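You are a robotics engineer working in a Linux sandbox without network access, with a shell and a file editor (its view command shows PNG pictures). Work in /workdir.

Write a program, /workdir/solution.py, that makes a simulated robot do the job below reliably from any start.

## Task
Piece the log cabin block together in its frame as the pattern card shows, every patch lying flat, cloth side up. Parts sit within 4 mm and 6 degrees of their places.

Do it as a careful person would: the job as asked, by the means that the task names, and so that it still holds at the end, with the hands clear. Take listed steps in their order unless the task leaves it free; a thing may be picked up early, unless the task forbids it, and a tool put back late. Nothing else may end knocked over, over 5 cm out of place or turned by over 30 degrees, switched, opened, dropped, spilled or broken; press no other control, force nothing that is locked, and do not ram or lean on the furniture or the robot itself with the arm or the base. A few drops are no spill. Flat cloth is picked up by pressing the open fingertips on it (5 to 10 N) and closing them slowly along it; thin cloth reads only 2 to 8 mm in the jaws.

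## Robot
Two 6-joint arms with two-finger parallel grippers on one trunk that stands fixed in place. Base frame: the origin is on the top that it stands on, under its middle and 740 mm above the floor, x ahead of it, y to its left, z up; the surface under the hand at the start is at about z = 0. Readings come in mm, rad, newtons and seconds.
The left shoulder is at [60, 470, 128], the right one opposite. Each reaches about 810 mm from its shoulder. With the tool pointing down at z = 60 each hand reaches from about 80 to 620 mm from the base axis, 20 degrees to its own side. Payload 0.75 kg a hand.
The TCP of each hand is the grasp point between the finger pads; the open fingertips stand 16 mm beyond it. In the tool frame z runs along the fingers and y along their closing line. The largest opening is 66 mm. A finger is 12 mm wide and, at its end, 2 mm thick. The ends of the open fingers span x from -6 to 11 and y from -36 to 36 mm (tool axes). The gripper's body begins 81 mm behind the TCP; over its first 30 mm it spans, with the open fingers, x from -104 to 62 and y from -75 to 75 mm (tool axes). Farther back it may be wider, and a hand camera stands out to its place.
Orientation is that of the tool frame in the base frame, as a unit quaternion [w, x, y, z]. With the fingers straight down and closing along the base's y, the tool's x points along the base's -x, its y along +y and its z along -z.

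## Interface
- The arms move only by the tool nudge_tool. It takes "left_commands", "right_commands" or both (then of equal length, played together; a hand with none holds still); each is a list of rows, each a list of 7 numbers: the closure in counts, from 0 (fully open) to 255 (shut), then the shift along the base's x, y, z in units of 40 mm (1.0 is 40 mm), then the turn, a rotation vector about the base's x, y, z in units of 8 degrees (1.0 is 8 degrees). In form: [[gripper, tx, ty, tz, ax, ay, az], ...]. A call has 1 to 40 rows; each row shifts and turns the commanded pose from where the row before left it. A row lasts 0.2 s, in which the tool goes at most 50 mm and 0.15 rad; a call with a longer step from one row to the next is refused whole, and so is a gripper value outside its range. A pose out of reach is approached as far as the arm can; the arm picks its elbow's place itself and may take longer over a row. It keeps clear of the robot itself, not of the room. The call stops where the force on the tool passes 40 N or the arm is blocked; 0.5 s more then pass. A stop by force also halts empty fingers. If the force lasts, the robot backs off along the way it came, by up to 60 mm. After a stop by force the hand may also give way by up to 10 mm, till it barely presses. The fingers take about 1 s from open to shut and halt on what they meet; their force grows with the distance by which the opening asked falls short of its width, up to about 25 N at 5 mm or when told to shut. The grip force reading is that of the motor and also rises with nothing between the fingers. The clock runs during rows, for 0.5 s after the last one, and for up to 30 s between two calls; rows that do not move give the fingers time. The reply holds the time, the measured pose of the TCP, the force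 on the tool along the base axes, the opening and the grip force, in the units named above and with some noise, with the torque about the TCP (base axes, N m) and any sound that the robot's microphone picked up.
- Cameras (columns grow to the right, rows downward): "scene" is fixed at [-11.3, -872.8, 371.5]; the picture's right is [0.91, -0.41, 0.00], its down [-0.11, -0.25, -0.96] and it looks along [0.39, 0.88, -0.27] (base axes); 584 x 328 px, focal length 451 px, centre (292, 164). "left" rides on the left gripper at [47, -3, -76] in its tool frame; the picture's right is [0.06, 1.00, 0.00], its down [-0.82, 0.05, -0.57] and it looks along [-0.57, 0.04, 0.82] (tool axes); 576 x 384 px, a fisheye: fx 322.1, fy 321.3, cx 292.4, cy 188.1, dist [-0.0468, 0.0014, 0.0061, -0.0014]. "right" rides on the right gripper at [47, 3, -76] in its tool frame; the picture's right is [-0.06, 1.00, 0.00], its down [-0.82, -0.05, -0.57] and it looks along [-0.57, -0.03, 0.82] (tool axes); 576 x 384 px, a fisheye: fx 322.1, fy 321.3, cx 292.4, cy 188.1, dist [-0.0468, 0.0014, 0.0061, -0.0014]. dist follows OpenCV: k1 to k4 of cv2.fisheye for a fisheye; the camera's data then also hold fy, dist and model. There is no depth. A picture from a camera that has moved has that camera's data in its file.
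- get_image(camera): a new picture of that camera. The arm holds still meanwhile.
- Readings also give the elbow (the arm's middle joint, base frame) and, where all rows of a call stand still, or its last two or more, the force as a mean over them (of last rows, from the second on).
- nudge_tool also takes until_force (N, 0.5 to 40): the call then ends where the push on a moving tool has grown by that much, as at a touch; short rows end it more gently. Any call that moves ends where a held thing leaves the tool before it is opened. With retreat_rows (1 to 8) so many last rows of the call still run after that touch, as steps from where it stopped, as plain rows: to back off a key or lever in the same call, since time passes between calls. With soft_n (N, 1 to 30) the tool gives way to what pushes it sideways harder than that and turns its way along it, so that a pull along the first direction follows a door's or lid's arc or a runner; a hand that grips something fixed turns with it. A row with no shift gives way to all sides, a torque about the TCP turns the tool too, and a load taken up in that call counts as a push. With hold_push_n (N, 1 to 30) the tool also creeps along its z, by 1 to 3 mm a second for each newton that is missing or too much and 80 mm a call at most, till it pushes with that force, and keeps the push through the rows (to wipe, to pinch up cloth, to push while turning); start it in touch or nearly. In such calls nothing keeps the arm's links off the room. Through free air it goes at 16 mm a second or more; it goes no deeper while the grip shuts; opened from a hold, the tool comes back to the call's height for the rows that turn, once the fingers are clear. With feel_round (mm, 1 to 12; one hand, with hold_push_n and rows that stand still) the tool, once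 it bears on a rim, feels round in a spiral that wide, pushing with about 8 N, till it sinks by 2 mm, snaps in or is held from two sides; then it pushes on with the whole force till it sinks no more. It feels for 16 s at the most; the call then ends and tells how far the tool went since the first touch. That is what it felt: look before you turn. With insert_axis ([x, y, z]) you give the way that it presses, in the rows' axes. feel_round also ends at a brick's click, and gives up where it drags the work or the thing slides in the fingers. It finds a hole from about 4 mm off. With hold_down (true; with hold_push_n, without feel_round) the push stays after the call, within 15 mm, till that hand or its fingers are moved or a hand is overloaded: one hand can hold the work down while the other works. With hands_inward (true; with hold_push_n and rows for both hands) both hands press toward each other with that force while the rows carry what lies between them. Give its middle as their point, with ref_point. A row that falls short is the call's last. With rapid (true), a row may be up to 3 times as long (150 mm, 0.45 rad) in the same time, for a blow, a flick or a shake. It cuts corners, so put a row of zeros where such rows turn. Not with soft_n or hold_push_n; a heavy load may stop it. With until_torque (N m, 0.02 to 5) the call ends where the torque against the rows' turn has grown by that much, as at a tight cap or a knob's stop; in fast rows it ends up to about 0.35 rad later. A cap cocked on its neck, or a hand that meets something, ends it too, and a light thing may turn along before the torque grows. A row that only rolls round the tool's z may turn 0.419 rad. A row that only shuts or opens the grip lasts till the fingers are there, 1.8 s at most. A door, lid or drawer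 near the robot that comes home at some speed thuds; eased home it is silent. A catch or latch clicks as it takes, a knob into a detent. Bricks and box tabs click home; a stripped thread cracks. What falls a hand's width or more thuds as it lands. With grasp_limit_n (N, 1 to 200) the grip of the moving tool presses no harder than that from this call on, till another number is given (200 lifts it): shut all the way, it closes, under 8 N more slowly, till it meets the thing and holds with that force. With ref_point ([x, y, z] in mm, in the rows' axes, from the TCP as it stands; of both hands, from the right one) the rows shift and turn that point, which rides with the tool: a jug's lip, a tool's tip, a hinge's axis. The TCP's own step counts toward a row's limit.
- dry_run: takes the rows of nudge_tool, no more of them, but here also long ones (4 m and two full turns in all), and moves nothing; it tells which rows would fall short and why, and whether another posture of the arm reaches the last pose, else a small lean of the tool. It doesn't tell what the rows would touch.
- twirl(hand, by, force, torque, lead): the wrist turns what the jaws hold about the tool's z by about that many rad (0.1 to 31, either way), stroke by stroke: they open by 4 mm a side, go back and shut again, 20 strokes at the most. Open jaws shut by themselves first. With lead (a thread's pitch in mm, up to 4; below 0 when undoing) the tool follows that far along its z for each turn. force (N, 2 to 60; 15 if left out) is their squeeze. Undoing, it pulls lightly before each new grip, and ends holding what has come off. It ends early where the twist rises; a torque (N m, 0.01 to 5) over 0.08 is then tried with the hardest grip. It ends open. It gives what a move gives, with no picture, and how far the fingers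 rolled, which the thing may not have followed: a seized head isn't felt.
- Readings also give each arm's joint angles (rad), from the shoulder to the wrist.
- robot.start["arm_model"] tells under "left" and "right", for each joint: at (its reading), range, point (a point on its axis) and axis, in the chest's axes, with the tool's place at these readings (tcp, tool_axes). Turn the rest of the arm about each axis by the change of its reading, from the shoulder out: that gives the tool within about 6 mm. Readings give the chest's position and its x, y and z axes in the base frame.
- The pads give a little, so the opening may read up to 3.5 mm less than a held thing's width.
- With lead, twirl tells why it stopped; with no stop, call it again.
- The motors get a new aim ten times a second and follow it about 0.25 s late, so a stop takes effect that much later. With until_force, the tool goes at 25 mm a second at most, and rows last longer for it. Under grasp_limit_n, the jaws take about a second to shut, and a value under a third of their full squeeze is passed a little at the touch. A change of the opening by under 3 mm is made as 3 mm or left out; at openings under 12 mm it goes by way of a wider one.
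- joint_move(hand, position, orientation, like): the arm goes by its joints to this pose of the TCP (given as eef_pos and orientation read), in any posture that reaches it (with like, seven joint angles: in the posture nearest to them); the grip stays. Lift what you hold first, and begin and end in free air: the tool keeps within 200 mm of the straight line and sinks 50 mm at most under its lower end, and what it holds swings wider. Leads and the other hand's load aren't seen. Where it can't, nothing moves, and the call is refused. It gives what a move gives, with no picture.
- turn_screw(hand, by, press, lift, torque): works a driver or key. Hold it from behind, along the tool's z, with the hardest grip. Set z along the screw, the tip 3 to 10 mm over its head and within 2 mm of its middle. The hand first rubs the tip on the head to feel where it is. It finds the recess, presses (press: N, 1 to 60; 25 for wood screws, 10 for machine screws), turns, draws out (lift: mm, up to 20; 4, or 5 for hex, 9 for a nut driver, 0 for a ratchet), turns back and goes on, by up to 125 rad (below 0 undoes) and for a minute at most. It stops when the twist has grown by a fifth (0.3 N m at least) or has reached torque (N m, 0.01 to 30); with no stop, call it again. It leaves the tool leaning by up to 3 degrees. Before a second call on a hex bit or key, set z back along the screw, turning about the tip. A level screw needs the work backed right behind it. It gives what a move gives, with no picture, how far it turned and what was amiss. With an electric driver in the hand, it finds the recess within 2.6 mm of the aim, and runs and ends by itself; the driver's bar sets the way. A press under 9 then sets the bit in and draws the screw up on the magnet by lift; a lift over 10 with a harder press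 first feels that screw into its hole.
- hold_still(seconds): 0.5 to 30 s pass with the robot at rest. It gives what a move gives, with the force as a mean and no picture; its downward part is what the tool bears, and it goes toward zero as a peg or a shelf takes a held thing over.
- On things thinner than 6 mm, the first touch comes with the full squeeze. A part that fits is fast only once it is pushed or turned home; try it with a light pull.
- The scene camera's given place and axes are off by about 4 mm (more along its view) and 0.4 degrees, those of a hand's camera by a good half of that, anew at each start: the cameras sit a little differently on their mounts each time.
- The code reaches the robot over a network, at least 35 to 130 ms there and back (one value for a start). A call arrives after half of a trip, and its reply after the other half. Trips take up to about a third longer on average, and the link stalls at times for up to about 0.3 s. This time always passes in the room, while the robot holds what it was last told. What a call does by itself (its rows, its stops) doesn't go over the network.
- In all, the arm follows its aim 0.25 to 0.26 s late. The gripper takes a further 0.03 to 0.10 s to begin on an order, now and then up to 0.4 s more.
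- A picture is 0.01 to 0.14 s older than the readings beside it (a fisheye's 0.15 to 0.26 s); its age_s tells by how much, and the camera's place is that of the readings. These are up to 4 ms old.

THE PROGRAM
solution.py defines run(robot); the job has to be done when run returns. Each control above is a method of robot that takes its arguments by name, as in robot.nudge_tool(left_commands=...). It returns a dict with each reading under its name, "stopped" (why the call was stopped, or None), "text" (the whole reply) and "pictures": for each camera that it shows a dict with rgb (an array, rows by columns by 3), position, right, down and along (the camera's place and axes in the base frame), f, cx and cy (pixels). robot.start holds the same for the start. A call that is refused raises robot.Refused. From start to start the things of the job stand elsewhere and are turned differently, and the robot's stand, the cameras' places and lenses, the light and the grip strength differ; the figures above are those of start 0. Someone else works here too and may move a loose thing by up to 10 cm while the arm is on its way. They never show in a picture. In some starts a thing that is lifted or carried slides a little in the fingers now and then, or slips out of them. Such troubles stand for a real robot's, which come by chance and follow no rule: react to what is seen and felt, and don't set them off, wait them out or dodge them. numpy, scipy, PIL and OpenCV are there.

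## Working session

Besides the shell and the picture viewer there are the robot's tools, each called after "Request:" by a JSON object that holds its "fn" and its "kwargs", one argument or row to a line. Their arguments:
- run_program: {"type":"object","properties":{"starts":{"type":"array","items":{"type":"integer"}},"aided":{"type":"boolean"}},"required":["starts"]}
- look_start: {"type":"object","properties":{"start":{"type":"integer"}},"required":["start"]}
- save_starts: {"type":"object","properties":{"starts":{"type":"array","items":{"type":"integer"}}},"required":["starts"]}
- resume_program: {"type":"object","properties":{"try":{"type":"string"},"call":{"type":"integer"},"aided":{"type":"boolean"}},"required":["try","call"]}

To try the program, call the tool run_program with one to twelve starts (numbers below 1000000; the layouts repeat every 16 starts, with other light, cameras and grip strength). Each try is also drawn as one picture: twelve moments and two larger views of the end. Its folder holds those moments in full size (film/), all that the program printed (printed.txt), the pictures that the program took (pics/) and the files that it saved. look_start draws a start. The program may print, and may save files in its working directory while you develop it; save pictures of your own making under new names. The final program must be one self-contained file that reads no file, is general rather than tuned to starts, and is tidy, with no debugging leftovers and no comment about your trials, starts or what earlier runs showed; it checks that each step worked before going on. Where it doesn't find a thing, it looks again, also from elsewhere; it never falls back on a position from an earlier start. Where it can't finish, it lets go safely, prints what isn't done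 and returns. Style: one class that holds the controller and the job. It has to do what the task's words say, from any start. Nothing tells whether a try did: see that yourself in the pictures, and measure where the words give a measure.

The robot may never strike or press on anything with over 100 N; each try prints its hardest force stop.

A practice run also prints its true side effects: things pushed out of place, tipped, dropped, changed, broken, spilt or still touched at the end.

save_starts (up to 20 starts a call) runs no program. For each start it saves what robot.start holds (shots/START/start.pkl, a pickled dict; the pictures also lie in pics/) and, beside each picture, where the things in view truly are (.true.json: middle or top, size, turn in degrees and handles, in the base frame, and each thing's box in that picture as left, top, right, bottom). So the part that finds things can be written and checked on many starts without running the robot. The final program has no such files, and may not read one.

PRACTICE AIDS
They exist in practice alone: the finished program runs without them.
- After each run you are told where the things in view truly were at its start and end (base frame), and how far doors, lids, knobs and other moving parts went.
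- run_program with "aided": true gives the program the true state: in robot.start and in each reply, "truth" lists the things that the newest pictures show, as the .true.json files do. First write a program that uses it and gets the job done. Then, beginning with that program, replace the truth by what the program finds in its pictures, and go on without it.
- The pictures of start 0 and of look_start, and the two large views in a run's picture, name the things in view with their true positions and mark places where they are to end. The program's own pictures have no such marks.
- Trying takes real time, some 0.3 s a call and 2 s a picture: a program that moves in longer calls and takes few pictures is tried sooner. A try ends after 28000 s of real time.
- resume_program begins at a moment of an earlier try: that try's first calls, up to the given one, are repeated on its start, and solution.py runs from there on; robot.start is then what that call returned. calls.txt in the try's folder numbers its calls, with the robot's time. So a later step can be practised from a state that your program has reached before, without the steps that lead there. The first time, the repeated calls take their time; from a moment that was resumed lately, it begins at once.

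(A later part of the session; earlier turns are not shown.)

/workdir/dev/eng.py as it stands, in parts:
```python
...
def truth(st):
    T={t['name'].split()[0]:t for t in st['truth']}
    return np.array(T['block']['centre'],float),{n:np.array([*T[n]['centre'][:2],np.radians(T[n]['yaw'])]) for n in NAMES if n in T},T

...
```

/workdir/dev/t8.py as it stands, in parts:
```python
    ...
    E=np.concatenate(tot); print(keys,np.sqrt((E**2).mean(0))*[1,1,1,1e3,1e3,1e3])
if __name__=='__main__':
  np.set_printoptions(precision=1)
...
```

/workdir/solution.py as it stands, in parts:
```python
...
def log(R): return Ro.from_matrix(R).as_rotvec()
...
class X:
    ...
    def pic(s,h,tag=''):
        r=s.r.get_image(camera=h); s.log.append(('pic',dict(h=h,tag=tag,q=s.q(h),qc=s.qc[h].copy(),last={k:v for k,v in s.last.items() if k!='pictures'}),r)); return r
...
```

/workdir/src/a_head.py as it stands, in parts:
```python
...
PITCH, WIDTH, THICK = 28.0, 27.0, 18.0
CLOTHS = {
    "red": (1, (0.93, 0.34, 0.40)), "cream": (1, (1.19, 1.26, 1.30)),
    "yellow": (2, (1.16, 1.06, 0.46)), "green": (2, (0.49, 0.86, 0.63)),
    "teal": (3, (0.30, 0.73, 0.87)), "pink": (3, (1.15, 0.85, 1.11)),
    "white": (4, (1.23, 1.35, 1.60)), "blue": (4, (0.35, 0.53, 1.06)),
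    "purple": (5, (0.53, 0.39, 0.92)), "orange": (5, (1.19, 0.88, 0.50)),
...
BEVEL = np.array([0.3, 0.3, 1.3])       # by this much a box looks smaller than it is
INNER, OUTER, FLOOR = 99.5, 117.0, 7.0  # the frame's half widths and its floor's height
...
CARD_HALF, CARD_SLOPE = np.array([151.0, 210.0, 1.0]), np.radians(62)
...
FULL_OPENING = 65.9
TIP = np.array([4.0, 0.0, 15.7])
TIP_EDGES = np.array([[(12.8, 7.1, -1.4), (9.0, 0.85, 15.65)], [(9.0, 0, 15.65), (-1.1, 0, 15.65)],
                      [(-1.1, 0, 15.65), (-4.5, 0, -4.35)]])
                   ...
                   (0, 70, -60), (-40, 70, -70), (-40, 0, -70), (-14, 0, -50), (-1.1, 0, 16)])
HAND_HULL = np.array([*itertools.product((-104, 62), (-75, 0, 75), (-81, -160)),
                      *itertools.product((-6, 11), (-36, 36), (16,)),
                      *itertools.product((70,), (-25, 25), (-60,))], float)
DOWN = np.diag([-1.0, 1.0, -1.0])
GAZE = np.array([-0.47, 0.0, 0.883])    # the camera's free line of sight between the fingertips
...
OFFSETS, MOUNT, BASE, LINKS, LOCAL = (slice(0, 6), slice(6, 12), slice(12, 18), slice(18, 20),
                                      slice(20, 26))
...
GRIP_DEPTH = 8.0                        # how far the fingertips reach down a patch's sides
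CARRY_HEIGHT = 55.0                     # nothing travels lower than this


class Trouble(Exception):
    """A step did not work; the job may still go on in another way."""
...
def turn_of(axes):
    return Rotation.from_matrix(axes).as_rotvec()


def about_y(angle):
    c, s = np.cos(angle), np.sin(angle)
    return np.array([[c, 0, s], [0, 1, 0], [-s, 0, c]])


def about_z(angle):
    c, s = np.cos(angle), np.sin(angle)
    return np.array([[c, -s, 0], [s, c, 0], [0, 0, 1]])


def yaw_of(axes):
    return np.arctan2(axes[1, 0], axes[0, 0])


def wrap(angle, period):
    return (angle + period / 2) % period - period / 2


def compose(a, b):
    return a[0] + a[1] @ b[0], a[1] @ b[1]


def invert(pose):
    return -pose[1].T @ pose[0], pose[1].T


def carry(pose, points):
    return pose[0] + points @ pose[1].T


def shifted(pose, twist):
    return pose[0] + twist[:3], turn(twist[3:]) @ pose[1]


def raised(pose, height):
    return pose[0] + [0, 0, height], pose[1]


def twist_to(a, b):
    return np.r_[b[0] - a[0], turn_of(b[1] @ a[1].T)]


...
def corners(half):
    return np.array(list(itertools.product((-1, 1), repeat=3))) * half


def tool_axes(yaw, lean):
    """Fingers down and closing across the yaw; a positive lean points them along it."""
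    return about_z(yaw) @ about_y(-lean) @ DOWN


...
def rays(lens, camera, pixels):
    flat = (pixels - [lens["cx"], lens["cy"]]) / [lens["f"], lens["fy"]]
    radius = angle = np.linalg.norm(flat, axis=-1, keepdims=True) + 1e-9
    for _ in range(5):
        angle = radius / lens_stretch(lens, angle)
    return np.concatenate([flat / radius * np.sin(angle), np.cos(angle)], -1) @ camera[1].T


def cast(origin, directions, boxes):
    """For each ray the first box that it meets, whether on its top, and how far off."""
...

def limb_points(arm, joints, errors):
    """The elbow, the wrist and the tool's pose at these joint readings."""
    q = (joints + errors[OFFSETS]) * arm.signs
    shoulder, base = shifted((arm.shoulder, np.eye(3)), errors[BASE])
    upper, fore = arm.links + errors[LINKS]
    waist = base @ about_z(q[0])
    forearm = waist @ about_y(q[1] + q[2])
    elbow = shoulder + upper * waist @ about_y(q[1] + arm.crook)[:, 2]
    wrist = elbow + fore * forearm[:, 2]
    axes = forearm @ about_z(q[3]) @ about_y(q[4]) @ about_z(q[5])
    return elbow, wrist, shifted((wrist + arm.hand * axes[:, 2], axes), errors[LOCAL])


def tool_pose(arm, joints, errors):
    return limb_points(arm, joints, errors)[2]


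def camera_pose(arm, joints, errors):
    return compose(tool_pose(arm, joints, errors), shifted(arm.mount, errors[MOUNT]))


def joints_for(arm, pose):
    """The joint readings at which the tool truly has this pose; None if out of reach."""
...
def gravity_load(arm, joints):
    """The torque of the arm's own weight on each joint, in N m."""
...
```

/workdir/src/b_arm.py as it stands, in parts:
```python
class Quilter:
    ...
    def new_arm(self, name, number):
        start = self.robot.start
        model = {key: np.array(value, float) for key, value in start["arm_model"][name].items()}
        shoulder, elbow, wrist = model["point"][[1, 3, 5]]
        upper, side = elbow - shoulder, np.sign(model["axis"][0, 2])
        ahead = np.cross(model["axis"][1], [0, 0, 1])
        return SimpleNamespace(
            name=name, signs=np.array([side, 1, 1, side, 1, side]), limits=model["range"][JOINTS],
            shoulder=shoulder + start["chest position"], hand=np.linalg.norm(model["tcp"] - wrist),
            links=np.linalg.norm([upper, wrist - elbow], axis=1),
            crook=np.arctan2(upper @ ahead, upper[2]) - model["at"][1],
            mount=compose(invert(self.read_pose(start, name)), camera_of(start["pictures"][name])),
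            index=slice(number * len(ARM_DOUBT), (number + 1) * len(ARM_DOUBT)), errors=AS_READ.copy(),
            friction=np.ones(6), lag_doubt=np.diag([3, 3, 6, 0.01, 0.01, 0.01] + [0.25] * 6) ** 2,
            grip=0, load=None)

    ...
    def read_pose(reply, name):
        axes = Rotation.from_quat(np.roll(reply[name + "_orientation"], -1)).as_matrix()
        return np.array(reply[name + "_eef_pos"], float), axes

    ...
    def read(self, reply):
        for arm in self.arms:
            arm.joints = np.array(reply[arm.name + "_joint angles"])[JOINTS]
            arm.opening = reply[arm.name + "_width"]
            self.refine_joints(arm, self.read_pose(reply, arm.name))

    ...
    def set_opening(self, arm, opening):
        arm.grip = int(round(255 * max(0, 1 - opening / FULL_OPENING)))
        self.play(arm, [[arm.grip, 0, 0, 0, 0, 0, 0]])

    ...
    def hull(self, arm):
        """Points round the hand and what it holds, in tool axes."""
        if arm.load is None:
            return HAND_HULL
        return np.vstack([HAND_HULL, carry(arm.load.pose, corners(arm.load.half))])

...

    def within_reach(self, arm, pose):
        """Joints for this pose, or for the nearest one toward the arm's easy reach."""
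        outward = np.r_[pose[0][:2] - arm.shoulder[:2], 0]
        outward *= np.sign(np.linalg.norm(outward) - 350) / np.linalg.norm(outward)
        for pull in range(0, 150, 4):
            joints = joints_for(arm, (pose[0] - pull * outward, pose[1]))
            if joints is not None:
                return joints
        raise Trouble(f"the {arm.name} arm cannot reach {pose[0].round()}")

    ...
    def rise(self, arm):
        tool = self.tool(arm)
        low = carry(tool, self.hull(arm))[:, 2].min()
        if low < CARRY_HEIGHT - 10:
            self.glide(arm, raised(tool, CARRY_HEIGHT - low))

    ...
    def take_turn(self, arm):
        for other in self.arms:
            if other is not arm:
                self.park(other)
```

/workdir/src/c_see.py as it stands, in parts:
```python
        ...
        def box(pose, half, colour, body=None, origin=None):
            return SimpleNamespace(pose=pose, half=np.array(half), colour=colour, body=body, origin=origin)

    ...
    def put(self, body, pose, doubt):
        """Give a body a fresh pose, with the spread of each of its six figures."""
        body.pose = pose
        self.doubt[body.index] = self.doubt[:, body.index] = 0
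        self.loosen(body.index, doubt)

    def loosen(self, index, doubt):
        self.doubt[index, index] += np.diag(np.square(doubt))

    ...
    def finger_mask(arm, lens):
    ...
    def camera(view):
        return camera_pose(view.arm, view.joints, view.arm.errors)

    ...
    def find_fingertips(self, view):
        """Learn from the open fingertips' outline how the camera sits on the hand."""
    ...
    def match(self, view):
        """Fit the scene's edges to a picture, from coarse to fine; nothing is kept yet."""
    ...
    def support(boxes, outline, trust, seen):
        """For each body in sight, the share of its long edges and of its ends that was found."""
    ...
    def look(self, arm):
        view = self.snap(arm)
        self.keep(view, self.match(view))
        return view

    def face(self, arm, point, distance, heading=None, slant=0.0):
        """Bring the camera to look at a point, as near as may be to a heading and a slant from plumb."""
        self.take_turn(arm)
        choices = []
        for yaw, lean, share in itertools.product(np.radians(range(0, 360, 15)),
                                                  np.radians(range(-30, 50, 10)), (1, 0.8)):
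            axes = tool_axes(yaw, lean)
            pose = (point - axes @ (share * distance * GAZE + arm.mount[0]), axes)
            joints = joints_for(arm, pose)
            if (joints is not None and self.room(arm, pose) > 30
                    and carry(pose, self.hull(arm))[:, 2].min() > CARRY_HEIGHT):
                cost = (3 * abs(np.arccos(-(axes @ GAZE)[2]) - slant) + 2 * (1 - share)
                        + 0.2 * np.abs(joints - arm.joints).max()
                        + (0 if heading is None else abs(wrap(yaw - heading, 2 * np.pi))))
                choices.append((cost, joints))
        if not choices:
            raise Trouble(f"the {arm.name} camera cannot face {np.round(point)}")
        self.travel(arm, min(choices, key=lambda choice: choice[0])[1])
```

```bash
cd /workdir/src && python3 - <<'EOF'
s=open('a_head.py').read()
s=s.replace('''HAND_HULL = np.array([*itertools.product((-104, 62), (-75, 0, 75), (-81, -160)),
''','''HAND_HULL = np.array([*itertools.product(np.linspace(-104, 62, 5), np.linspace(-75, 75, 5), (-81, -160)),
''')
s=s.replace('''def twist_to(a, b):''','''def spun(pose, angle):
    return pose[0], pose[1] @ about_z(angle)


def lying(x, y, yaw, base=0.0):
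    """The pose of a patch that lies flat at this height."""
    return np.array([x, y, base + THICK / 2]), about_z(yaw)


def twist_to(a, b):''')
s=s.replace('''CARRY_HEIGHT = 55.0                     # nothing travels lower than this
''','''CARRY_HEIGHT = 55.0                     # nothing travels lower than this
OUTWARD = (0.0, 1.8, 2.0, 1.6)          # each round lies this far out, to leave room in the middle
RESTING = np.array([1, 1, 0.1, 0.002, 0.002, 0.03])     # a lying patch's freedom, per mm of doubt
''')
s=s.replace('''def limb_points(''','''def log_cabin(quarter, sense):
    """The slots (x, y, yaw) of a log cabin block, from its middle round and round outward."""
    low, high, slots = np.zeros(2), np.zeros(2), [(0.0, 0.0, 0.0)]
    for strip in range(len(CLOTHS) - 1):
        side = (quarter + sense * strip) % 4
        axis, edge = side % 2, high if side < 2 else low
        edge[axis] += 1 if side < 2 else -1
        middle = (low + high) / 2
        middle[axis] = edge[axis]
        slots.append((*(middle * PITCH), np.pi / 2 * (1 - axis)))
    return slots


def limb_points(''')
open('a_head.py','w').write(s)
EOF
cat > e_job.py <<'EOF'
    # ---------------------------------------------------------------- planning

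    def heights(self, points, without):
        """The height of whatever lies at these places, one patch left out."""
        above = np.r_[points[:, :2].mean(0), 1e5]
        directions = np.c_[points[:, :2], np.full(len(points), THICK)] - above
        directions /= np.linalg.norm(directions, axis=1, keepdims=True)
        boxes = [box for box in self.boxes() if box.body is not without]
        return above[2] + directions[:, 2] * cast(above, directions, boxes)[2]

    def under_fingers(self, pose, opening, patch):
        """The greatest height of anything but the patch below the fingertips, from shut on it to open."""
        across = np.linspace(WIDTH / 2 + 0.5, opening / 2 + 4, 8)
        points = np.array(list(itertools.product((-5, 0, 4, 8, 13), np.r_[across, -across], TIP[2:])))
        return self.heights(carry(pose, points), patch).max() + BEVEL[2]

    @staticmethod
    def holds(patch):
        """Ways to hold a patch, as a cost and the tool's pose in the patch's axes."""
        alongs = [along for along in (0, -12, 12, -24, 24) if abs(along) < patch.half[0] - 12]
        for lean, along in itertools.product(np.radians(range(-25, 26, 5)), alongs):
            axes = tool_axes(0, lean)
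            tip = np.array([along, 0, THICK / 2 - GRIP_DEPTH + 2 * abs(np.sin(lean))])
            yield (lean / 0.26) ** 2 + (along / 15) ** 2, (tip - axes @ TIP, axes)

    def stance(self, arm, patch, pose, hold):
        """The strain of holding a patch so at a pose, and the easiest of its look-alike turns."""
        best = (np.inf, 0.0)
        for spin in np.arange(0, 2 * np.pi - 0.1, np.pi / 2 if patch.cells == 1 else np.pi):
            tool = compose(spun(pose, spin), hold)
            joints = joints_for(arm, raised(tool, 15))
            room = -1 if joints is None else self.room(arm, tool)
            if room > 6:
                excess = [(0.75 + arm.crook - joints[2]) / 0.3, (abs(joints[5]) - 2.5) / 0.4, (30 - room) / 15]
                best = min(best, (np.square(np.maximum(excess, 0)).sum() + 0.02 * abs(joints[5]), spin))
        return best

    def cheapest(self, arm, patch, start, goals):
        """For each goal, the arm's cheapest way to move the patch there from the start."""
        takes = [(cost, hold, *self.stance(arm, patch, start, hold)) for cost, hold in self.holds(patch)]
        takes = sorted((take for take in takes if take[2] < np.inf), key=lambda take: take[0] + take[2])
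        for goal in goals:
            best = SimpleNamespace(cost=np.inf)
            for cost, hold, strain, spin in takes:
                if cost + strain >= best.cost or np.linalg.norm(goal[0] - arm.shoulder) > 700:
                    break
                end_strain, end_spin = self.stance(arm, patch, goal, hold)
                if cost + strain + end_strain < best.cost:
                    best = SimpleNamespace(cost=cost + strain + end_strain, arm=arm, hold=hold, spin=spin,
                                           goal=spun(goal, end_spin), final=True)
            yield best

    def free_spots(self, patch):
        """Places near the middle where the patch can be put down with room for the fingers."""
        reach = patch.half[:2] + [9, 16]
        plan = np.array(list(itertools.product(np.linspace(-reach[0], reach[0], 4 + 2 * patch.cells),
                                               np.linspace(-reach[1], reach[1], 5), (0,))))
        middle = self.frame.pose[0]
        for x, y, yaw in itertools.product(range(-200, 161, 20), range(-160, 161, 20),
                                           np.radians((0, 60, 90, 120))):
            pose = lying(middle[0] + x, middle[1] + y, yaw)
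            if abs(pose[0][1]) < 150:
                heights = self.heights(carry(pose, plan), patch)
                if np.ptp(heights) < 1 and heights.max() < FLOOR + 1:
                    yield raised(pose, heights.mean())

    def plan(self, patch):
        """The next move of a patch: to its slot, or first to where the other arm can take it."""
        slot = compose(self.frame.pose, lying(*patch.slot, FLOOR))
        moves = [next(self.cheapest(arm, patch, patch.pose, [slot])) for arm in self.arms]
        if min(move.cost for move in moves) > 3:
            spots = list(self.free_spots(patch))
            onward = np.min([[move.cost for move in self.cheapest(arm, patch, slot, spots)]
                             for arm in self.arms], axis=0)
            for arm in self.arms:
                for move, rest in zip(self.cheapest(arm, patch, patch.pose, spots), onward):
                    move.cost, move.final = move.cost + rest + 3, False
                    moves.append(move)
        best = min(moves, key=lambda move: move.cost)
        if best.cost == np.inf:
            raise Trouble(f"no arm can bring the {patch.name} patch to its slot")
        return best

    def extent(self, patch, pose):
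        """The lowest and highest x and y of a patch at this pose, in the frame's axes."""
        points = carry(compose(invert(self.frame.pose), pose), corners(patch.half))[:, :2]
        return points.min(0), points.max(0)

    def way_in(self, patch, goal):
        """Where a patch goes down between its neighbours, and where it is then to lie."""
        place = np.array(patch.slot[:2])
        half = np.abs(about_z(patch.slot[2]) @ patch.half)[:2]
        low, high = half - INNER, INNER - half
        for other in self.patches:
            if other is not patch and other.pose is not None:
                first, last = self.extent(other, other.pose)
                for axis, across in ((0, 1), (1, 0)):
                    if first[across] < place[across] + half[across] - 6 and \
                            last[across] > place[across] - half[across] + 6:
                        if first[axis] + last[axis] < 2 * place[axis]:
                            low[axis] = max(low[axis], last[axis] + half[axis])
                        else:
                            high[axis] = min(high[axis], first[axis] - half[axis])
        rounds = np.round(np.abs(place) / PITCH).astype(int)
        wish = place + np.sign(place) * np.take(OUTWARD, rounds) * (half < PITCH / 2)
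        wish = np.where(high - low < 10, (low + high) / 2, wish)
        poses = []
        for gap, stray in ((3.0, 4.0), (0.4, 2.4)):
            gap = np.minimum(gap, (high - low) / 2)
            x, y = np.clip(np.clip(wish, low + gap, high - gap), place - stray, place + stray)
            yaw = np.pi / 2 * round((yaw_of(goal[1]) - yaw_of(self.frame.pose[1])) / (np.pi / 2))
            poses.append(compose(self.frame.pose, lying(x, y, yaw, FLOOR)))
        return poses

    # ---------------------------------------------------------------- handling

    def confirmed(self, view, patch):
        found = np.array(view.support.get(patch.name, [np.nan]))
        return not np.isnan(found).all() and np.nanmin(found) > 0.4

    def pick(self, patch, move):
        arm = move.arm

        def grip_pose():
            return compose(spun(patch.pose, move.spin), move.hold)

        self.take_turn(arm)
        arm.grip = round(255 * (1 - 46 / FULL_OPENING))
        self.travel(arm, self.within_reach(arm, raised(grip_pose(), GRIP_DEPTH + 20)))
        self.loosen(patch.index, 0.7 * RESTING)
        if not self.confirmed(self.look(arm), patch):
            raise Trouble(f"the {patch.name} patch is not where it was")
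        self.settle(arm, raised(grip_pose(), GRIP_DEPTH + 6), 2, 3, tries=2)
        if not self.settle(arm, grip_pose(), 1.5, 0.7) and not self.settle(arm, grip_pose(), 3, 1.5, tries=0):
            raise Trouble(f"the fingers do not get down round the {patch.name} patch")
        self.set_opening(arm, 0)
        if abs(arm.opening - WIDTH + 1.5) > 4:
            raise Trouble(f"the fingers closed to {arm.opening} mm on the {patch.name} patch")
        position, axes = compose(invert(self.tool(arm)), spun(patch.pose, move.spin))
        position[1] = 0
        axes = about_y(np.arctan2(-axes[2, 0], axes[0, 0]))
        self.put(patch, (position, axes), (1.5, 0.6, 1.0, 0.02, 0.02, 0.015))
        patch.holder, arm.load = arm, patch

    def let_go(self, arm, doubt):
        """Open the fingers a little and draw them up."""
        patch = arm.load
        position, axes = compose(self.tool(arm), patch.pose)
        patch.holder = arm.load = None
        base = self.heights(position[None], patch)[0]
        self.put(patch, lying(*position[:2], yaw_of(axes), base), doubt * RESTING)
        self.set_opening(arm, WIDTH + 7)
        self.glide(arm, raised(self.tool(arm), 14))
        arm.grip = 0
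        self.rise(arm)

    def lay(self, patch, move):
        arm = patch.holder

        def tool_for(pose):
            return compose(pose, invert(patch.pose))

        def way():
            return self.way_in(patch, move.goal) if move.final else (move.goal, move.goal)

        def watch(doubt):
            self.loosen(patch.index, doubt * np.array([1, 0.2, 0.7, 0.005, 0.015, 0.005]))
            if not self.confirmed(self.look(arm), patch):
                raise Trouble(f"the {patch.name} patch is not seen in the fingers")

        self.travel(arm, self.within_reach(arm, tool_for(raised(way()[0], CARRY_HEIGHT - FLOOR))))
        watch(2.0)
        self.settle(arm, tool_for(raised(way()[0], THICK + 4)), 1.5, 2, tries=3)
        watch(0.3)
        self.settle(arm, tool_for(raised(way()[0], THICK + 3)), 0.7, 1.5)
        entry, rest = way()
        tips = carry(tool_for(rest), TIP_EDGES[1])[:, 2].min()
        lift = max(0.7, self.under_fingers(tool_for(rest), WIDTH + 7, patch) + 1.5 - tips)
        self.settle(arm, tool_for(raised(entry, lift)), 2.5, 2, tries=3)
        watch(0.3)
        self.settle(arm, tool_for(raised(way()[1], lift)), 0.7, 1.0, tries=4)
        self.let_go(arm, 1.0)

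EOF
cat > x_dev1.py <<'EOF'

# ---- development harness
import pickle, copy, traceback
np.set_printoptions(suppress=True, linewidth=200, precision=2)
ORDER = "red cream yellow green teal pink white blue purple orange beige brown black".split()


class Spy:
    def __init__(self, robot):
        self.r, self.start, self.truth, self.t, self.n = robot, robot.start, {}, 0, 0
        self.note(robot.start)

    def note(self, reply):
        if 'truth' in reply:
            self.truth.update({t['name'].split()[0]: t for t in reply['truth']})
            self.fresh = {t['name'].split()[0]: t for t in reply['truth']}
        self.t = reply.get('t', self.t)
        if reply.get('stopped'):
            print('STOP', reply['stopped'], '|', reply['text'][:300].replace('\n', ' ; '))
        return reply

    def __getattr__(self, name):
        def call(**kw):
            self.n += 1
            return self.note(getattr(self.r, name)(**kw))
        return call


def dump_state(self):
    return copy.deepcopy({k: v for k, v in self.__dict__.items() if k in ('arms', 'frame', 'patches', 'doubt', 'card')})


class Dev(Quilter):
    def __init__(self, robot):
        super().__init__(Spy(robot))
        self.record = []

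    def say(self, *a):
        print('[%.0f #%d]' % (self.robot.t, self.robot.n), *a)

    def snap(self, arm):
        view = super().snap(arm)
        state = dump_state(self)
        state['doubt'] = state['doubt'].astype(np.float64)
        self.record.append(dict(n=self.robot.n, arm=arm.name, picture=view.lens, state=state, truth=dict(self.robot.truth)))
        return view

    def keep(self, view, fit):
        before = self.camera(view)
        super().keep(view, fit)
        d = twist_to(before, self.camera(view))
        self.record[-1]['after'] = dict(errors=view.arm.errors.copy(), poses={b.name: b.pose for b in [self.frame, *self.patches]})
        held = view.arm.load
        self.say('look', view.arm.name[0], 'dcam', d[:3].round(1), (d[3:] * 1e3).round(0), ' '.join('%s:%.1f/%.1f' % (k[:3], *v) for k, v in sorted(fit.support.items())),
                 ('held', held.pose[0], (1e3 * turn_of(held.pose[1] @ DOWN)).round(0)) if held else '')

    def settle(self, arm, pose, level=0.6, height=1.2, tries=6, learn=True):
        self.trace = []
        ok = super().settle(arm, pose, level, height, tries, learn)
        self.say('  settle', ok, ' '.join(self.trace))
        self.trace = None
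        return ok

    trace = None

    def glide(self, arm, pose, learn=True):
        super().glide(arm, pose, learn)
        if self.trace is not None:
            d = twist_to(pose, self.tool(arm))
            self.trace.append('(%.1f %.1f %.1f|%.0f)' % (*d[:3], 1e3 * d[5]))

    def travel(self, arm, goal):
        super().travel(arm, goal)
        d = twist_to(tool_pose(arm, goal, arm.errors), self.tool(arm))
        self.say('  travel', arm.name[0], self.tool(arm)[0].round(0), 'err', d[:3].round(1), (d[3:] * 1e3).round(0), 'fr', arm.friction)

    def true_pose(self, name):
        t = self.robot.truth[name]
        return np.array(t['centre']), about_z(np.radians(t['yaw']))

    def use_truth(self):
        t = self.robot.truth
        self.put(self.frame, (self.true_pose('block')[0] * [1, 1, 0], np.eye(3)), (3, 3, 0.1, 0.001, 0.001, 0.01))
        c, a = self.true_pose('pattern')
        axes = a @ about_z(np.pi / 2)
        self.card = (c * [1, 1, 0] + axes @ [-96.2, 0, 0] + axes @ about_y(-CARD_SLOPE) @ [151, 0, 0], axes @ about_y(-CARD_SLOPE))
        slots = dict(zip(ORDER, log_cabin(3, 1)))
        for p in self.patches:
            p.slot = slots[p.name]

    def truth_patches(self):
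        for p in self.patches:
            if p.pose is None and p.name in self.robot.truth:
                self.put(p, self.true_pose(p.name), 2 * RESTING)

    def save(self):
        pickle.dump(self.record, open('log.pkl', 'wb'))
EOF
cat > x_run1.py <<'EOF'

def run(robot):
    q = Dev(robot)
    try:
        q.use_truth()
        for arm in q.arms:
            side = np.sign(arm.shoulder[1])
            for i, (heading, slant) in enumerate(((-1, 0.4), (0.7, 0.3), (-2.6, 0.4), (2.1, 0.0))):
                q.face(arm, q.frame.pose[0], 300, side * heading, slant)
                view = q.snap(arm)
                if i == 0:
                    q.say('tips', q.find_fingertips(view), arm.errors[MOUNT])
                q.keep(view, q.match(view))
            q.truth_patches()
            if side > 0:
                q.face(arm, np.array([660, 0, 20]), 400, 0, 0.9); q.look(arm)
            for x, y in ((480, 150), (500, 400), (220, 420), (170, 150)):
                q.face(arm, np.array([x, side * y, 9]), 380, None, 0.2); q.look(arm)
        P = {p.name: p for p in q.patches}
        for name in ORDER[::-1][:NUM]:
            patch = P[name]
            while True:
                move = q.plan(patch)
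                q.say('====', name, move.arm.name, 'cost %.1f' % move.cost, 'final', move.final, 'lean %.0f' % np.degrees(np.arcsin(move.hold[1][0, 2])), move.hold[0], move.goal[0])
                axes = compose(spun(patch.pose, move.spin), move.hold)[1]
                q.face(move.arm, patch.pose[0], 160 + patch.half[0], yaw_of(-axes), 0.5)
                q.loosen(patch.index, 2 * RESTING)
                q.look(move.arm)
                q.pick(patch, move)
                q.say('width', move.arm.opening)
                q.lay(patch, move)
                q.look(move.arm)
                t = q.robot.truth[name]
                est = compose(invert(q.frame.pose), patch.pose)
                F = q.robot.truth['block']['centre']
                q.say('PLACED', name, 'est', est[0][:2] - patch.slot[:2], '%.1f' % np.degrees(wrap(yaw_of(est[1]), np.pi / 2)), 'true', np.subtract(t['centre'][:2], F[:2]) - patch.slot[:2], t['centre'][2], wrap(t['yaw'], 90), t['tilt'])
                if move.final:
                    break
    except Exception:
        traceback.print_exc(file=__import__('sys').stdout)
    finally:
        q.save()
NUM = 13
EOF
cat a_head.py b_arm.py c_see.py e_job.py x_dev1.py x_run1.py > ../solution.py
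cat > ../dev/fake.py <<'EOF'
"""kinematic stand-in robot for catching coding errors: perfect tracking, pictures are plain."""
import sys,pickle,numpy as np
sys.path.insert(0,'/workdir')
import solution as S
from scipy.spatial.transform import Rotation as Ro
import cv2
class Fake:
    def __init__(s,n):
        s.start=pickle.load(open(f'/workdir/runs/004_start{n}/log.pkl','rb'))[0][2]; s.q=S.Dev(s); s.q.use_truth(); s.q.truth_patches(); s.t=0
        s.state={a.name:a for a in s.q.arms}; s.cmd={a.name:a.aim for a in s.q.arms}
    def reply(s):
        r={'t':s.t,'stopped':None,'text':''}
        for n,a in s.state.items():
            p,R=s.q.tool(a); j=np.zeros(7); j[S.JOINTS]=a.joints
            r.update({n+'_eef_pos':p,n+'_orientation':np.roll(Ro.from_matrix(R).as_quat(),1),n+'_joint angles':j,n+'_width':a.opening})
        return r
    def nudge_tool(s,**kw):
        (k,rows),=kw.items(); n=k.split('_')[0]; a=s.state[n]; assert len(rows)<=40
        for r in rows:
            d=np.array(r[1:])*np.repeat([40,np.radians(8)],3); assert np.linalg.norm(d[:3])<50 and np.linalg.norm(d[3:])<0.15
            s.cmd[n]=S.shifted(s.cmd[n],d); s.t+=0.2
        s.t+=0.5; lim=a.limits; a.limits=lim*2+[-1,1]; a.links=a.links; j=S.joints_for(a,s.cmd[n]); a.limits=lim
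        if j is not None: a.joints=j+S.GIVE*S.gravity_load(a,j)
        w=65.9*(1-r[0]/255)
        if w<20 and not a.load:
            tip=S.carry(s.q.tool(a),S.TIP); p=min(s.q.patches,key=lambda p:np.linalg.norm(p.pose[0]-tip)); p.pose=S.compose(S.invert(s.q.tool(a)),p.pose); p.holder=a; a.load=p
        if w>28 and a.load:
            p=a.load; x=S.compose(s.q.tool(a),p.pose); p.holder=a.load=None; p.pose=S.lying(*x[0][:2],S.yaw_of(x[1]),s.q.heights(x[0][None],p)[0])
        a.opening=26 if a.load else w
        return s.reply()
    def get_image(s,camera):
        a=s.state[camera]; pic=dict(s.start['pictures'][camera]); cam=S.camera_pose(a,a.joints,a.errors)
        px=np.indices((192,288))[::-1].reshape(2,-1).T*2.+0.5; B=s.q.boxes(); f,top,_=S.cast(cam[0],S.rays(pic,cam,px),B)
        im=(np.array([b.colour for b in B])[f]*np.where(top,1,.5)[:,None]*[190,170,135]).reshape(192,288,3); im=cv2.resize(im.astype(np.float32),(576,384))
        im[cv2.erode(s.q.finger_mask(a,pic),np.ones((11,11),np.uint8))>0]=35
        pic.update(rgb=im.clip(0,255).astype(np.uint8),position=cam[0],right=cam[1][:,0],down=cam[1][:,1],along=cam[1][:,2]); return {'pictures':{camera:pic},'stopped':None}
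if __name__=='__main__':
    S.NUM=int(sys.argv[2]); S.time.sleep=lambda t:None; S.run(Fake(int(sys.argv[1])))
EOF
cd ../dev && time python3 fake.py 0 2 2>&1 | cut -c1-220 | tail -80
```

```text
[32 #12]   travel l [395. 132. 220.] err [-24.4 -20.9   5.2] [-159. -155. -500.] fr [1.95 2.   1.19 1.93 1.11 2.  ]
[32 #13] look l dcam [-0.5 -0.2  0. ] [ 2. -2. -1.] bei:0.9/nan bro:0.9/nan fra:0.9/0.9 ora:0.9/0.9 pin:0.9/0.9 pur:0.9/0.9 red:0.9/0.9 
[37 #14]   travel l [470. 348. 323.] err [ -9.8 -23.4  25.3] [  23. -185. -265.] fr [2.   2.   0.84 1.84 1.13 2.  ]
[37 #15] look l dcam [-0.6 -0.3 -0.2] [1. 1. 2.] bei:0.9/0.9 blu:0.9/0.9 pin:0.9/0.9 pur:0.9/0.9 yel:0.9/0.9 
[40 #16]   travel l [191. 377. 340.] err [ -9.1 -14.6  42.2] [ -12. -173. -144.] fr [2.   1.74 1.34 1.84 1.23 2.  ]
[40 #17] look l dcam [ 0.2  1.8 -0.4] [-1.  2.  0.] bei:0.9/0.9 bla:0.9/0.9 blu:0.9/0.9 fra:0.9/0.9 pur:0.9/0.9 red:0.9/nan yel:0.9/0.9 
[43 #18]   travel l [133. 137. 322.] err [-2.4 -6.7 24.2] [-106.  -69.  -86.] fr [1.71 1.79 1.05 1.93 1.18 2.  ]
[43 #19] look l dcam [-0.7 -0.6  0.1] [ 1. -1. -1.] bei:0.9/nan bla:0.9/0.7 bro:0.9/nan fra:0.9/0.9 ora:0.9/0.9 pin:0.9/nan pur:0.9/nan red:0.8/nan 
[47 #20]   travel l [298. 472. 280.] err [-2.1  2.3 22.2] [-72. -27. -74.] fr [1.77 1.64 1.16 2.   1.2  1.75]
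[50 #21]   travel r [317. -74. 186.] err [ 1.5  3.8 -3.7] [-4.  3.  5.] fr [0.95 0.83 0.99 1.   1.   1.  ]
[50 #22] tips True [-0.14 -0.04 -1.25 -0.    0.    0.  ]
[50 #22] look r dcam [-1.   0.3 -1.1] [-0. -3. -1.] bei:0.9/nan bla:0.9/0.9 blu:0.9/nan cre:0.9/0.9 fra:0.9/0.9 pin:0.9/nan pur:0.9/0.9 tea:0.9/0.9 whi:0.9/0.9 
[55 #23]   travel r [349.  12. 147.] err [ 1.5 -1.5 -4.2] [-6.  7. -7.] fr [0.91 0.76 1.01 1.   1.   0.98]
[55 #24] look r dcam [ 0.5  0.6 -0. ] [-1.  0.  1.] cre:0.9/0.9 fra:0.9/0.9 ora:nan/0.9 pur:0.9/nan red:0.9/0.9 whi:0.9/0.9 
[62 #25]   travel r [408. -79. 197.] err [-1.7 -4.5  7.5] [ 1. -2. -0.] fr [0.9  0.54 0.99 1.   0.97 0.98]
[62 #26] look r dcam [ 1.  -0.1 -0.1] [-0.  2.  1.] bei:0.9/nan bla:0.9/0.9 blu:0.9/nan cre:nan/0.9 fra:0.9/0.9 ora:0.9/0.9 red:0.9/0.9 yel:nan/0.9 
[67 #27]   travel r [347.  -2. 212.] err [-1.9  0.6  1.1] [-1. -3.  5.] fr [0.86 0.54 0.99 0.99 0.97 0.98]
[67 #28] look r dcam [ 0.8  0.2 -0.2] [ 1. -1. -0.] bei:0.9/nan bla:0.9/0.9 fra:0.9/0.9 ora:0.9/0.9 red:0.9/0.9 yel:0.9/0.9 
[69 #29]   travel r [ 465. -152.  306.] err [ 1.2 -1.   5.6] [ 8. -7. -8.] fr [0.83 0.49 0.91 0.99 0.96 0.95]
[69 #30] look r dcam [0.6 0.6 0.1] [-1.  0. -1.] bei:0.9/nan bro:0.9/0.9 cre:0.9/0.9 fra:0.9/0.9 ora:0.9/0.9 pin:0.9/nan pur:0.8/0.9 red:0.7/0.9 tea:0.9/0.9 whi:0.8/0.9 
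[72 #31]   travel r [ 528. -422.  295.] err [ 1.5  0.3 -3.7] [ 0.  5. -4.] fr [0.83 0.43 0.91 0.99 0.96 0.94]
[72 #32] look r dcam [-1.1 -0.2  0.7] [-2. -1. -2.] bro:0.8/0.9 cre:0.9/0.9 fra:0.9/0.9 gre:0.9/0.9 ora:0.9/0.9 tea:0.9/0.9 whi:0.9/0.9 
[75 #33]   travel r [ 230. -452.  296.] err [-1.9  0.6 -2.9] [-3.  7.  2.] fr [0.81 0.42 0.87 0.99 0.96 0.94]
[75 #34] look r dcam [ 0.1 -0.8 -0.7] [ 2.  2. -1.] bro:0.9/0.9 fra:0.9/0.9 gre:0.9/0.9 ora:0.9/0.9 
[78 #35]   travel r [ 189. -177.  299.] err [-0.3  1.7  0.3] [3. 3. 2.] fr [0.8  0.41 0.86 0.98 0.97 0.94]
[78 #36] look r dcam [ 1.  -0.7 -0.8] [ 1.  2. -2.] bla:0.9/nan bro:nan/nan cre:0.9/0.9 fra:0.8/0.9 ora:0.9/0.9 red:0.9/0.9 whi:0.9/0.9 yel:nan/nan 
[78 #36] ==== black left cost 0.0 final True lean 0 [ 4.   0.  16.7] [276.13   5.1   16.  ]
[83 #37]   travel r [ 300. -470.  257.] err [ 0.  -0.5 -1.6] [-1. -1. -3.] fr [0.79 0.41 0.84 0.98 0.96 0.94]
[87 #38]   travel l [188. 172. 161.] err [ 0.7 -7.2  1. ] [ -8. -14. -44.] fr [1.64 1.63 1.21 1.97 1.18 1.81]
[87 #39] look l dcam [ 0.1  0.6 -0. ] [-0.  0. -0.] bei:0.9/nan bla:0.9/0.9 fra:0.9/0.9 ora:0.9/0.9 pin:0.9/nan pur:0.9/nan yel:0.9/0.9 
[89 #40]   travel l [266. 176.  54.] err [ 0.5 -1.   0.1] [-11.   1. -21.] fr [1.65 1.64 1.23 1.95 1.17 1.72]
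[89 #41] look l dcam [0.1 0.  0.2] [-1. -1. -1.] bla:0.9/0.9 fra:0.9/0.9 pur:0.9/nan 
[91 #43]   settle False (-1.4 -2.1 0.5|-16) (2.1 -1.3 2.4|5)
[92 #44]   settle True (-1.1 -0.3 -0.5|-9)
[92 #45] width 26
[98 #47]   travel l [277.  -2.  74.] err [ 0.3 -4.3 -6.1] [ 6. 23. -9.] fr [1.19 1.18 0.92 1.71 1.05 1.65]
[98 #48] look l dcam [-0.2 -0.3 -0. ] [1. 1. 1.] bla:0.9/0.7 bro:0.9/nan fra:0.9/0.9 ora:0.9/0.9 ('held', array([ 3.17,  0.15, 16.15]), array([ -8.,   1., -10.]))
[101 #51]   settle False (-0.9 0.3 12.2|1) (2.9 -0.4 -6.9|-2) (-1.6 -0.2 5.4|2)
[101 #52] look l dcam [ 0.  -0.3 -0.1] [ 0. -0.  0.] bla:0.9/0.9 fra:0.9/0.9 ora:0.9/0.9 ('held', array([ 3.25,  0.17, 16.25]), array([-12.,   3., -10.]))
[107 #58]   settle False (1.1 -0.5 -3.3|1) (-1.4 -0.1 3.0|1) (0.9 -0.3 -2.2|0) (-1.1 -0.0 2.5|1) (0.8 -0.2 -2.4|-0) (-0.8 0.0 2.6|1)
[110 #61]   settle False (0.2 0.9 -4.7|-0) (-0.3 -0.8 4.9|1) (0.1 0.9 -4.7|-1)
[110 #62] look l dcam [ 0.1  0.2 -0.1] [-0.  0.  0.] bla:0.9/0.9 fra:0.9/0.9 ora:0.9/nan ('held', array([ 3.11,  0.21, 16.29]), array([-16.,   4., -11.]))
[113 #66]   settle False (-1.0 0.5 3.3|1) (1.0 -1.0 -2.8|-1) (-0.8 0.7 3.2|1) (0.9 -0.8 -2.9|-1)
[116 #70] look l dcam [-0.  -0.2 -0. ] [ 0. -0. -0.] bla:0.9/0.9 bro:0.9/nan cre:0.9/nan fra:0.9/0.9 gre:0.9/nan ora:0.9/0.9 whi:0.9/nan 
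[116 #70] PLACED black est [-1.03 -0.6 ] -0.3 true [-15. 171.] 9.0 2.0 0
[116 #70] ==== brown right cost 3.0 final False lean 0 [ 4.   0.  16.7] [160.21   5.     9.  ]
[120 #71]   travel l [299. 470. 256.] err [-1.1  0.4 -1.6] [2. 3. 3.] fr [0.49 0.4  0.4  1.19 0.63 1.12]
[123 #72]   travel r [ 201. -362.  148.] err [ 0.  -0.7 -0.8] [-5. -1.  3.] fr [0.79 0.41 0.84 0.96 0.96 0.95]
[123 #73] look r dcam [-0.3 -0.1  0.1] [ 1.  1. -1.] bro:0.9/0.9 fra:0.9/0.9 gre:0.9/0.9 ora:0.9/0.9 tea:0.9/nan whi:0.9/0.9 
[125 #74]   travel r [ 272. -360.   53.] err [-0.6 -0.9 -0.8] [-1.  5.  0.] fr [0.78 0.41 0.83 0.96 0.96 0.94]
[125 #75] look r dcam [-0.3 -0.1 -0. ] [ 1.  0. -0.] bro:0.9/0.9 gre:0.9/0.9 ora:0.9/nan tea:0.9/0.9 
[126 #76]   settle True (-1.0 -0.1 -0.5|2)
[127 #77]   settle True (-0.4 -0.6 -0.2|-1)
[128 #78] width 26
[134 #80]   travel r [160.   9.  72.] err [ 0.   0.8 -1.5] [-3.  0.  6.] fr [0.67 0.4  0.74 0.9  0.94 0.89]
[134 #81] look r dcam [-0.  -0.  -0.2] [ 0.  0. -0.] bla:0.9/nan bro:0.9/0.9 fra:nan/0.9 ('held', array([ 3.7 ,  0.58, 16.39]), array([ 1., -3., -1.]))
[137 #84]   settle False (0.4 -2.2 -4.1|-6) (-0.5 1.3 6.3|6) (0.2 -1.2 -4.6|-5)
[137 #85] look r dcam [ 0.  -0.  -0.1] [ 0.  0. -0.] bla:0.9/nan bro:0.9/0.9 fra:nan/0.9 ('held', array([ 3.74,  0.6 , 16.36]), array([-1., -3., -1.]))
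[142 #91]   settle False (-0.3 1.1 4.9|5) (0.2 -0.9 -4.5|-4) (-0.2 0.8 4.5|4) (0.1 -0.8 -4.3|-4) (-0.2 0.7 4.3|4) (0.2 -0.8 -4.3|-4)
[145 #94]   settle False (-0.6 -1.1 -3.3|4) (0.5 0.7 5.0|-4) (-0.6 -0.8 -4.0|4)
[145 #95] look r dcam [ 0.  0. -0.] [-0. -0.  0.] bla:0.9/nan bro:0.9/0.9 fra:nan/0.9 ('held', array([ 3.76,  0.61, 16.34]), array([-2., -3., -1.]))
[149 #99]   settle False (0.6 0.8 4.6|-3) (-0.6 -0.8 -4.1|4) (0.6 0.9 4.5|-3) (-0.6 -0.8 -4.2|3)
[152 #103] look r dcam [-0.   0.3 -0. ] [-1. -0.  0.] bei:0.9/nan bla:0.9/nan bro:0.9/0.9 fra:0.9/0.9 yel:nan/0.9 
[152 #103] PLACED brown est [-214.56  -84.75] 0.4 true [-105. -448.] 9.0 -3.0 0
[152 #103] ==== brown left cost 0.0 final True lean 0 [ 4.   0.  16.7] [374.24  88.91  16.05]
[156 #104]   travel r [ 299. -470.  257.] err [-1.1  0.5 -1.5] [ 1.  3. -3.] fr [0.4  0.4  0.4  0.56 0.52 0.56]
[160 #105]   travel l [163.  70. 146.] err [-0.1 -1.9 -1.7] [-0.  4. -6.] fr [0.49 0.4  0.4  1.18 0.62 1.11]
[160 #106] look l dcam [ 0.  -0.2 -0.2] [ 1.  0. -0.] bla:0.9/0.9 bro:0.9/0.9 fra:0.8/0.9 ora:0.9/0.9 
[162 #107]   travel l [160.  -0.  52.] err [ 0.3  0.1 -1.9] [ 2. -3.  1.] fr [0.49 0.4  0.4  1.17 0.62 1.1 ]
[162 #108] look l dcam [-0.  -0.1 -0. ] [ 0.  0. -0.] bla:0.9/nan bro:0.9/0.9 fra:nan/0.9 ora:0.9/0.9 
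[164 #110]   settle False (0.2 2.2 -2.6|-0) (-0.1 -0.5 5.8|1)
[170 #116]   settle False (0.1 1.2 -3.8|-0) (-0.1 -1.0 4.7|0) (0.1 1.1 -4.1|-0) (-0.0 -1.0 4.4|0) (0.0 1.0 -4.1|-0) (-0.0 -1.1 4.3|0)
[170 #116]   settle False 
Traceback (most recent call last):
  File "/workdir/solution.py", line 1048, in run
    q.pick(patch, move)
    ~~~~~~^^^^^^^^^^^^^
  File "/workdir/solution.py", line 874, in pick
    raise Trouble(f"the fingers do not get down round the {patch.name} patch")
solution.Trouble: the fingers do not get down round the brown patch
real	0m10.323s
user	0m15.016s
sys	0m0.795s
```

```bash
cd /workdir/dev && python3 fake.py 0 0 2>&1 | cut -c1-200 | head -14; python3 - <<'EOF'
from fake import *
f=Fake(0); q=f.q
for a in q.arms: print(a.signs,a.crook,a.links,a.hand,a.mount[0],S.turn_of(a.mount[1]), S.twist_to(q.tool(a),q.read_pose(f.start,a.name)), a.joints, S.joints_for(a,q.tool(a))-a.joints)
EOF
```

```text
[2 #1]   travel r [ 299. -471.  257.] err [-1.3 -0.7 -1. ] [-0. -1. -0.] fr [1.   0.99 1.   1.   1.   1.  ]
[5 #2]   travel l [333.  57. 195.] err [-0.2 -1.5 -6.6] [13.  6. -5.] fr [0.99 0.9  1.02 1.   1.   1.  ]
[5 #3] tips True [-0.1  -0.01 -1.29  0.    0.   -0.  ]
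[5 #3] look l dcam [ 1.6  1.7 -1.2] [-5.  5. -2.] fra:0.9/0.9 
[10 #4]   travel l [327. -21. 137.] err [-2.1  0.9 -7.6] [19.  8.  3.] fr [0.99 0.81 0.95 1.01 1.   0.98]
[10 #5] look l dcam [-1.1 -0.9  0. ] [ 0. -2.  2.] fra:0.9/0.9 
[18 #6]   travel l [325. -22. 137.] err [-71.7 -44.7  -7.5] [   -5.    30. -2875.] fr [0.4  1.23 2.   1.74 2.   2.  ]
[18 #7] look l dcam [-0.1 -0.2 -0.1] [ 1. -0.  0.] fra:0.9/0.9 
[24 #8]   travel l [474. 125. 288.] err [119.9 108.8  77.7] [   29.  -877. -1336.] fr [2.  0.7 2.  2.  2.  2. ]
[24 #9] look l dcam [ 0.6  0.1 -0.3] [-1.  2.  0.] fra:0.9/0.9 
[28 #10]   travel l [386.  37. 245.] err [-13.3  33.4  55.6] [ 305.  -81. -948.] fr [1.17 2.   1.39 2.   0.61 2.  ]
[28 #11] look l dcam [ 0.3 -0.1 -0.5] [ 0. -3.  1.] cre:0.9/0.9 fra:0.9/0.9 ora:0.9/0.9 red:0.9/0.9 tea:0.9/0.9 
[32 #12]   travel l [395. 132. 220.] err [-24.4 -20.9   5.2] [-159. -155. -500.] fr [1.95 2.   1.19 1.93 1.11 2.  ]
[32 #13] look l dcam [-0.5 -0.2  0. ] [ 2. -2. -1.] bei:0.9/nan bro:0.9/nan fra:0.9/0.9 ora:0.9/0.9 pin:0.9/0.9 pur:0.9/0.9 red:0.9/0.9 
[-1.  1.  1. -1.  1. -1.] 0.19582106525889498 [305.9  299.94] 199.7259622582903 [ 47.09  -3.15 -76.57] [-0.49 -0.46  1.46] [-0.04 -0.03 -0.01 -0.   -0.   -0.  ] [0.97 0.65 0.66 0.   1.85 0.97] [ 0. -0.  0. -0. -0.  0.]
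[1. 1. 1. 1. 1. 1.] 0.19593557845792792 [305.84 300.02] 199.72253252950705 [ 46.85   2.8  -75.26] [-0.47 -0.5   1.58] [-0.09  0.01 -0.06  0.   -0.   -0.  ] [ 0.65 -0.11  1.42  0.    1.85  0.64] [ 0.  0.  0. -0. -0.  0.]
```

```bash
cd /workdir/src && python3 - <<'EOF'
s=open('b_arm.py').read()
s=s.replace('''    def within_reach(self''','''    def strain(self, arm, pose, room):
        """How awkward a pose is for the arm, if it can be had with this much room at all."""
        joints = joints_for(arm, raised(pose, 15))
        free = -np.inf if joints is None else self.room(arm, pose)
        if free < room:
            return np.inf
        excess = [(0.75 + arm.crook - joints[2]) / 0.3, (abs(joints[5]) - 2.5) / 0.4, (30 - free) / 15]
        return np.square(np.maximum(excess, 0)).sum() + 0.02 * abs(joints[5])

    def within_reach(self''')
open('b_arm.py','w').write(s)
s=open('e_job.py').read()
a=s.index('        best = (np.inf, 0.0)'); b=s.index('    def cheapest')
s=s[:a]+'''        spins = np.arange(0, 2 * np.pi - 0.1, np.pi / 2 if patch.cells == 1 else np.pi)
        return min((self.strain(arm, compose(spun(pose, spin), hold), 6), spin) for spin in spins)

'''+s[b:]
open('e_job.py','w').write(s)
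s=open('c_see.py').read()
a=s.index('            joints = joints_for(arm, pose)\n'); b=s.index('        if not choices')
s=s[:a]+'''            joints, strain = joints_for(arm, pose), self.strain(arm, pose, 30)
            if joints is not None and strain < np.inf and carry(pose, self.hull(arm))[:, 2].min() > CARRY_HEIGHT:
                cost = (3 * abs(np.arccos(-(axes @ GAZE)[2]) - slant) + 2 * (1 - share) + 0.5 * strain
                        + 0.2 * np.abs(joints - arm.joints).max()
                        + (0 if heading is None else abs(wrap(yaw - heading, 2 * np.pi))))
                choices.append((cost, joints))
'''+s[b:]
open('c_see.py','w').write(s)
EOF
sed -i 's/^NUM = 13/NUM = 3/' x_run1.py; cat a_head.py b_arm.py c_see.py e_job.py x_dev1.py x_run1.py > ../solution.py; cd ../dev; python3 fake.py 0 0 2>&1 | cut -c1-200 | grep travel | head -14
```

```text
[2 #1]   travel r [ 299. -471.  257.] err [-1.3 -0.7 -1. ] [-0. -1. -0.] fr [1.   0.99 1.   1.   1.   1.  ]
[5 #2]   travel l [314.  89. 193.] err [-1.7  1.   4.3] [-7. -7. -5.] fr [0.99 0.93 1.01 1.   1.   1.  ]
[9 #4]   travel l [267.   5. 181.] err [ 0.6 -3.3 -7.8] [ 7. 11.  3.] fr [0.99 0.68 1.02 0.97 1.01 0.99]
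[14 #6]   travel l [389.  98. 192.] err [1.5 3.4 4. ] [-4. -2.  3.] fr [0.93 0.59 1.02 0.97 1.02 0.98]
[19 #8]   travel l [346.   8. 211.] err [-1.7 -0.3  1.1] [ 1. -6. -3.] fr [0.9  0.59 1.02 0.97 1.02 0.98]
[27 #10]   travel l [403.   2. 185.] err [ 3.3 -0.8 -4.4] [ 2. -1.  8.] fr [0.85 0.49 1.   0.97 1.03 0.95]
[32 #12]   travel l [472. 166. 301.] err [-1.4  1.3  1.8] [-1. -3.  6.] fr [0.84 0.45 1.   0.97 1.03 0.95]
[35 #14]   travel l [521. 374. 298.] err [-1.6  0.9  0.4] [5. 4. 2.] fr [0.83 0.45 0.99 0.95 1.01 0.95]
[38 #16]   travel l [208. 386. 296.] err [ 0.  -1.  -1.5] [-4.  8. -5.] fr [0.83 0.43 0.98 0.93 1.01 0.94]
[42 #18]   travel l [138. 161. 299.] err [ 1.1 -1.4  1.2] [-2. -0. -7.] fr [0.81 0.42 0.95 0.94 1.01 0.92]
[45 #20]   travel l [299. 471. 256.] err [-0.8  1.3 -1.7] [-2.  2.  1.] fr [0.8  0.41 0.92 0.94 1.   0.93]
[49 #21]   travel r [317. -74. 186.] err [ 1.5  3.8 -3.6] [-4.  3.  5.] fr [0.95 0.83 0.99 1.   1.   1.  ]
[52 #23]   travel r [269. -22. 187.] err [-1.4 -0.2 -2.5] [-8.  6. -2.] fr [0.95 0.79 1.01 1.   0.99 0.99]
[56 #25]   travel r [390. -88. 188.] err [ 2.5 -2.7 -2. ] [-6.  5. -2.] fr [0.88 0.75 1.02 0.99 0.98 0.98]
```

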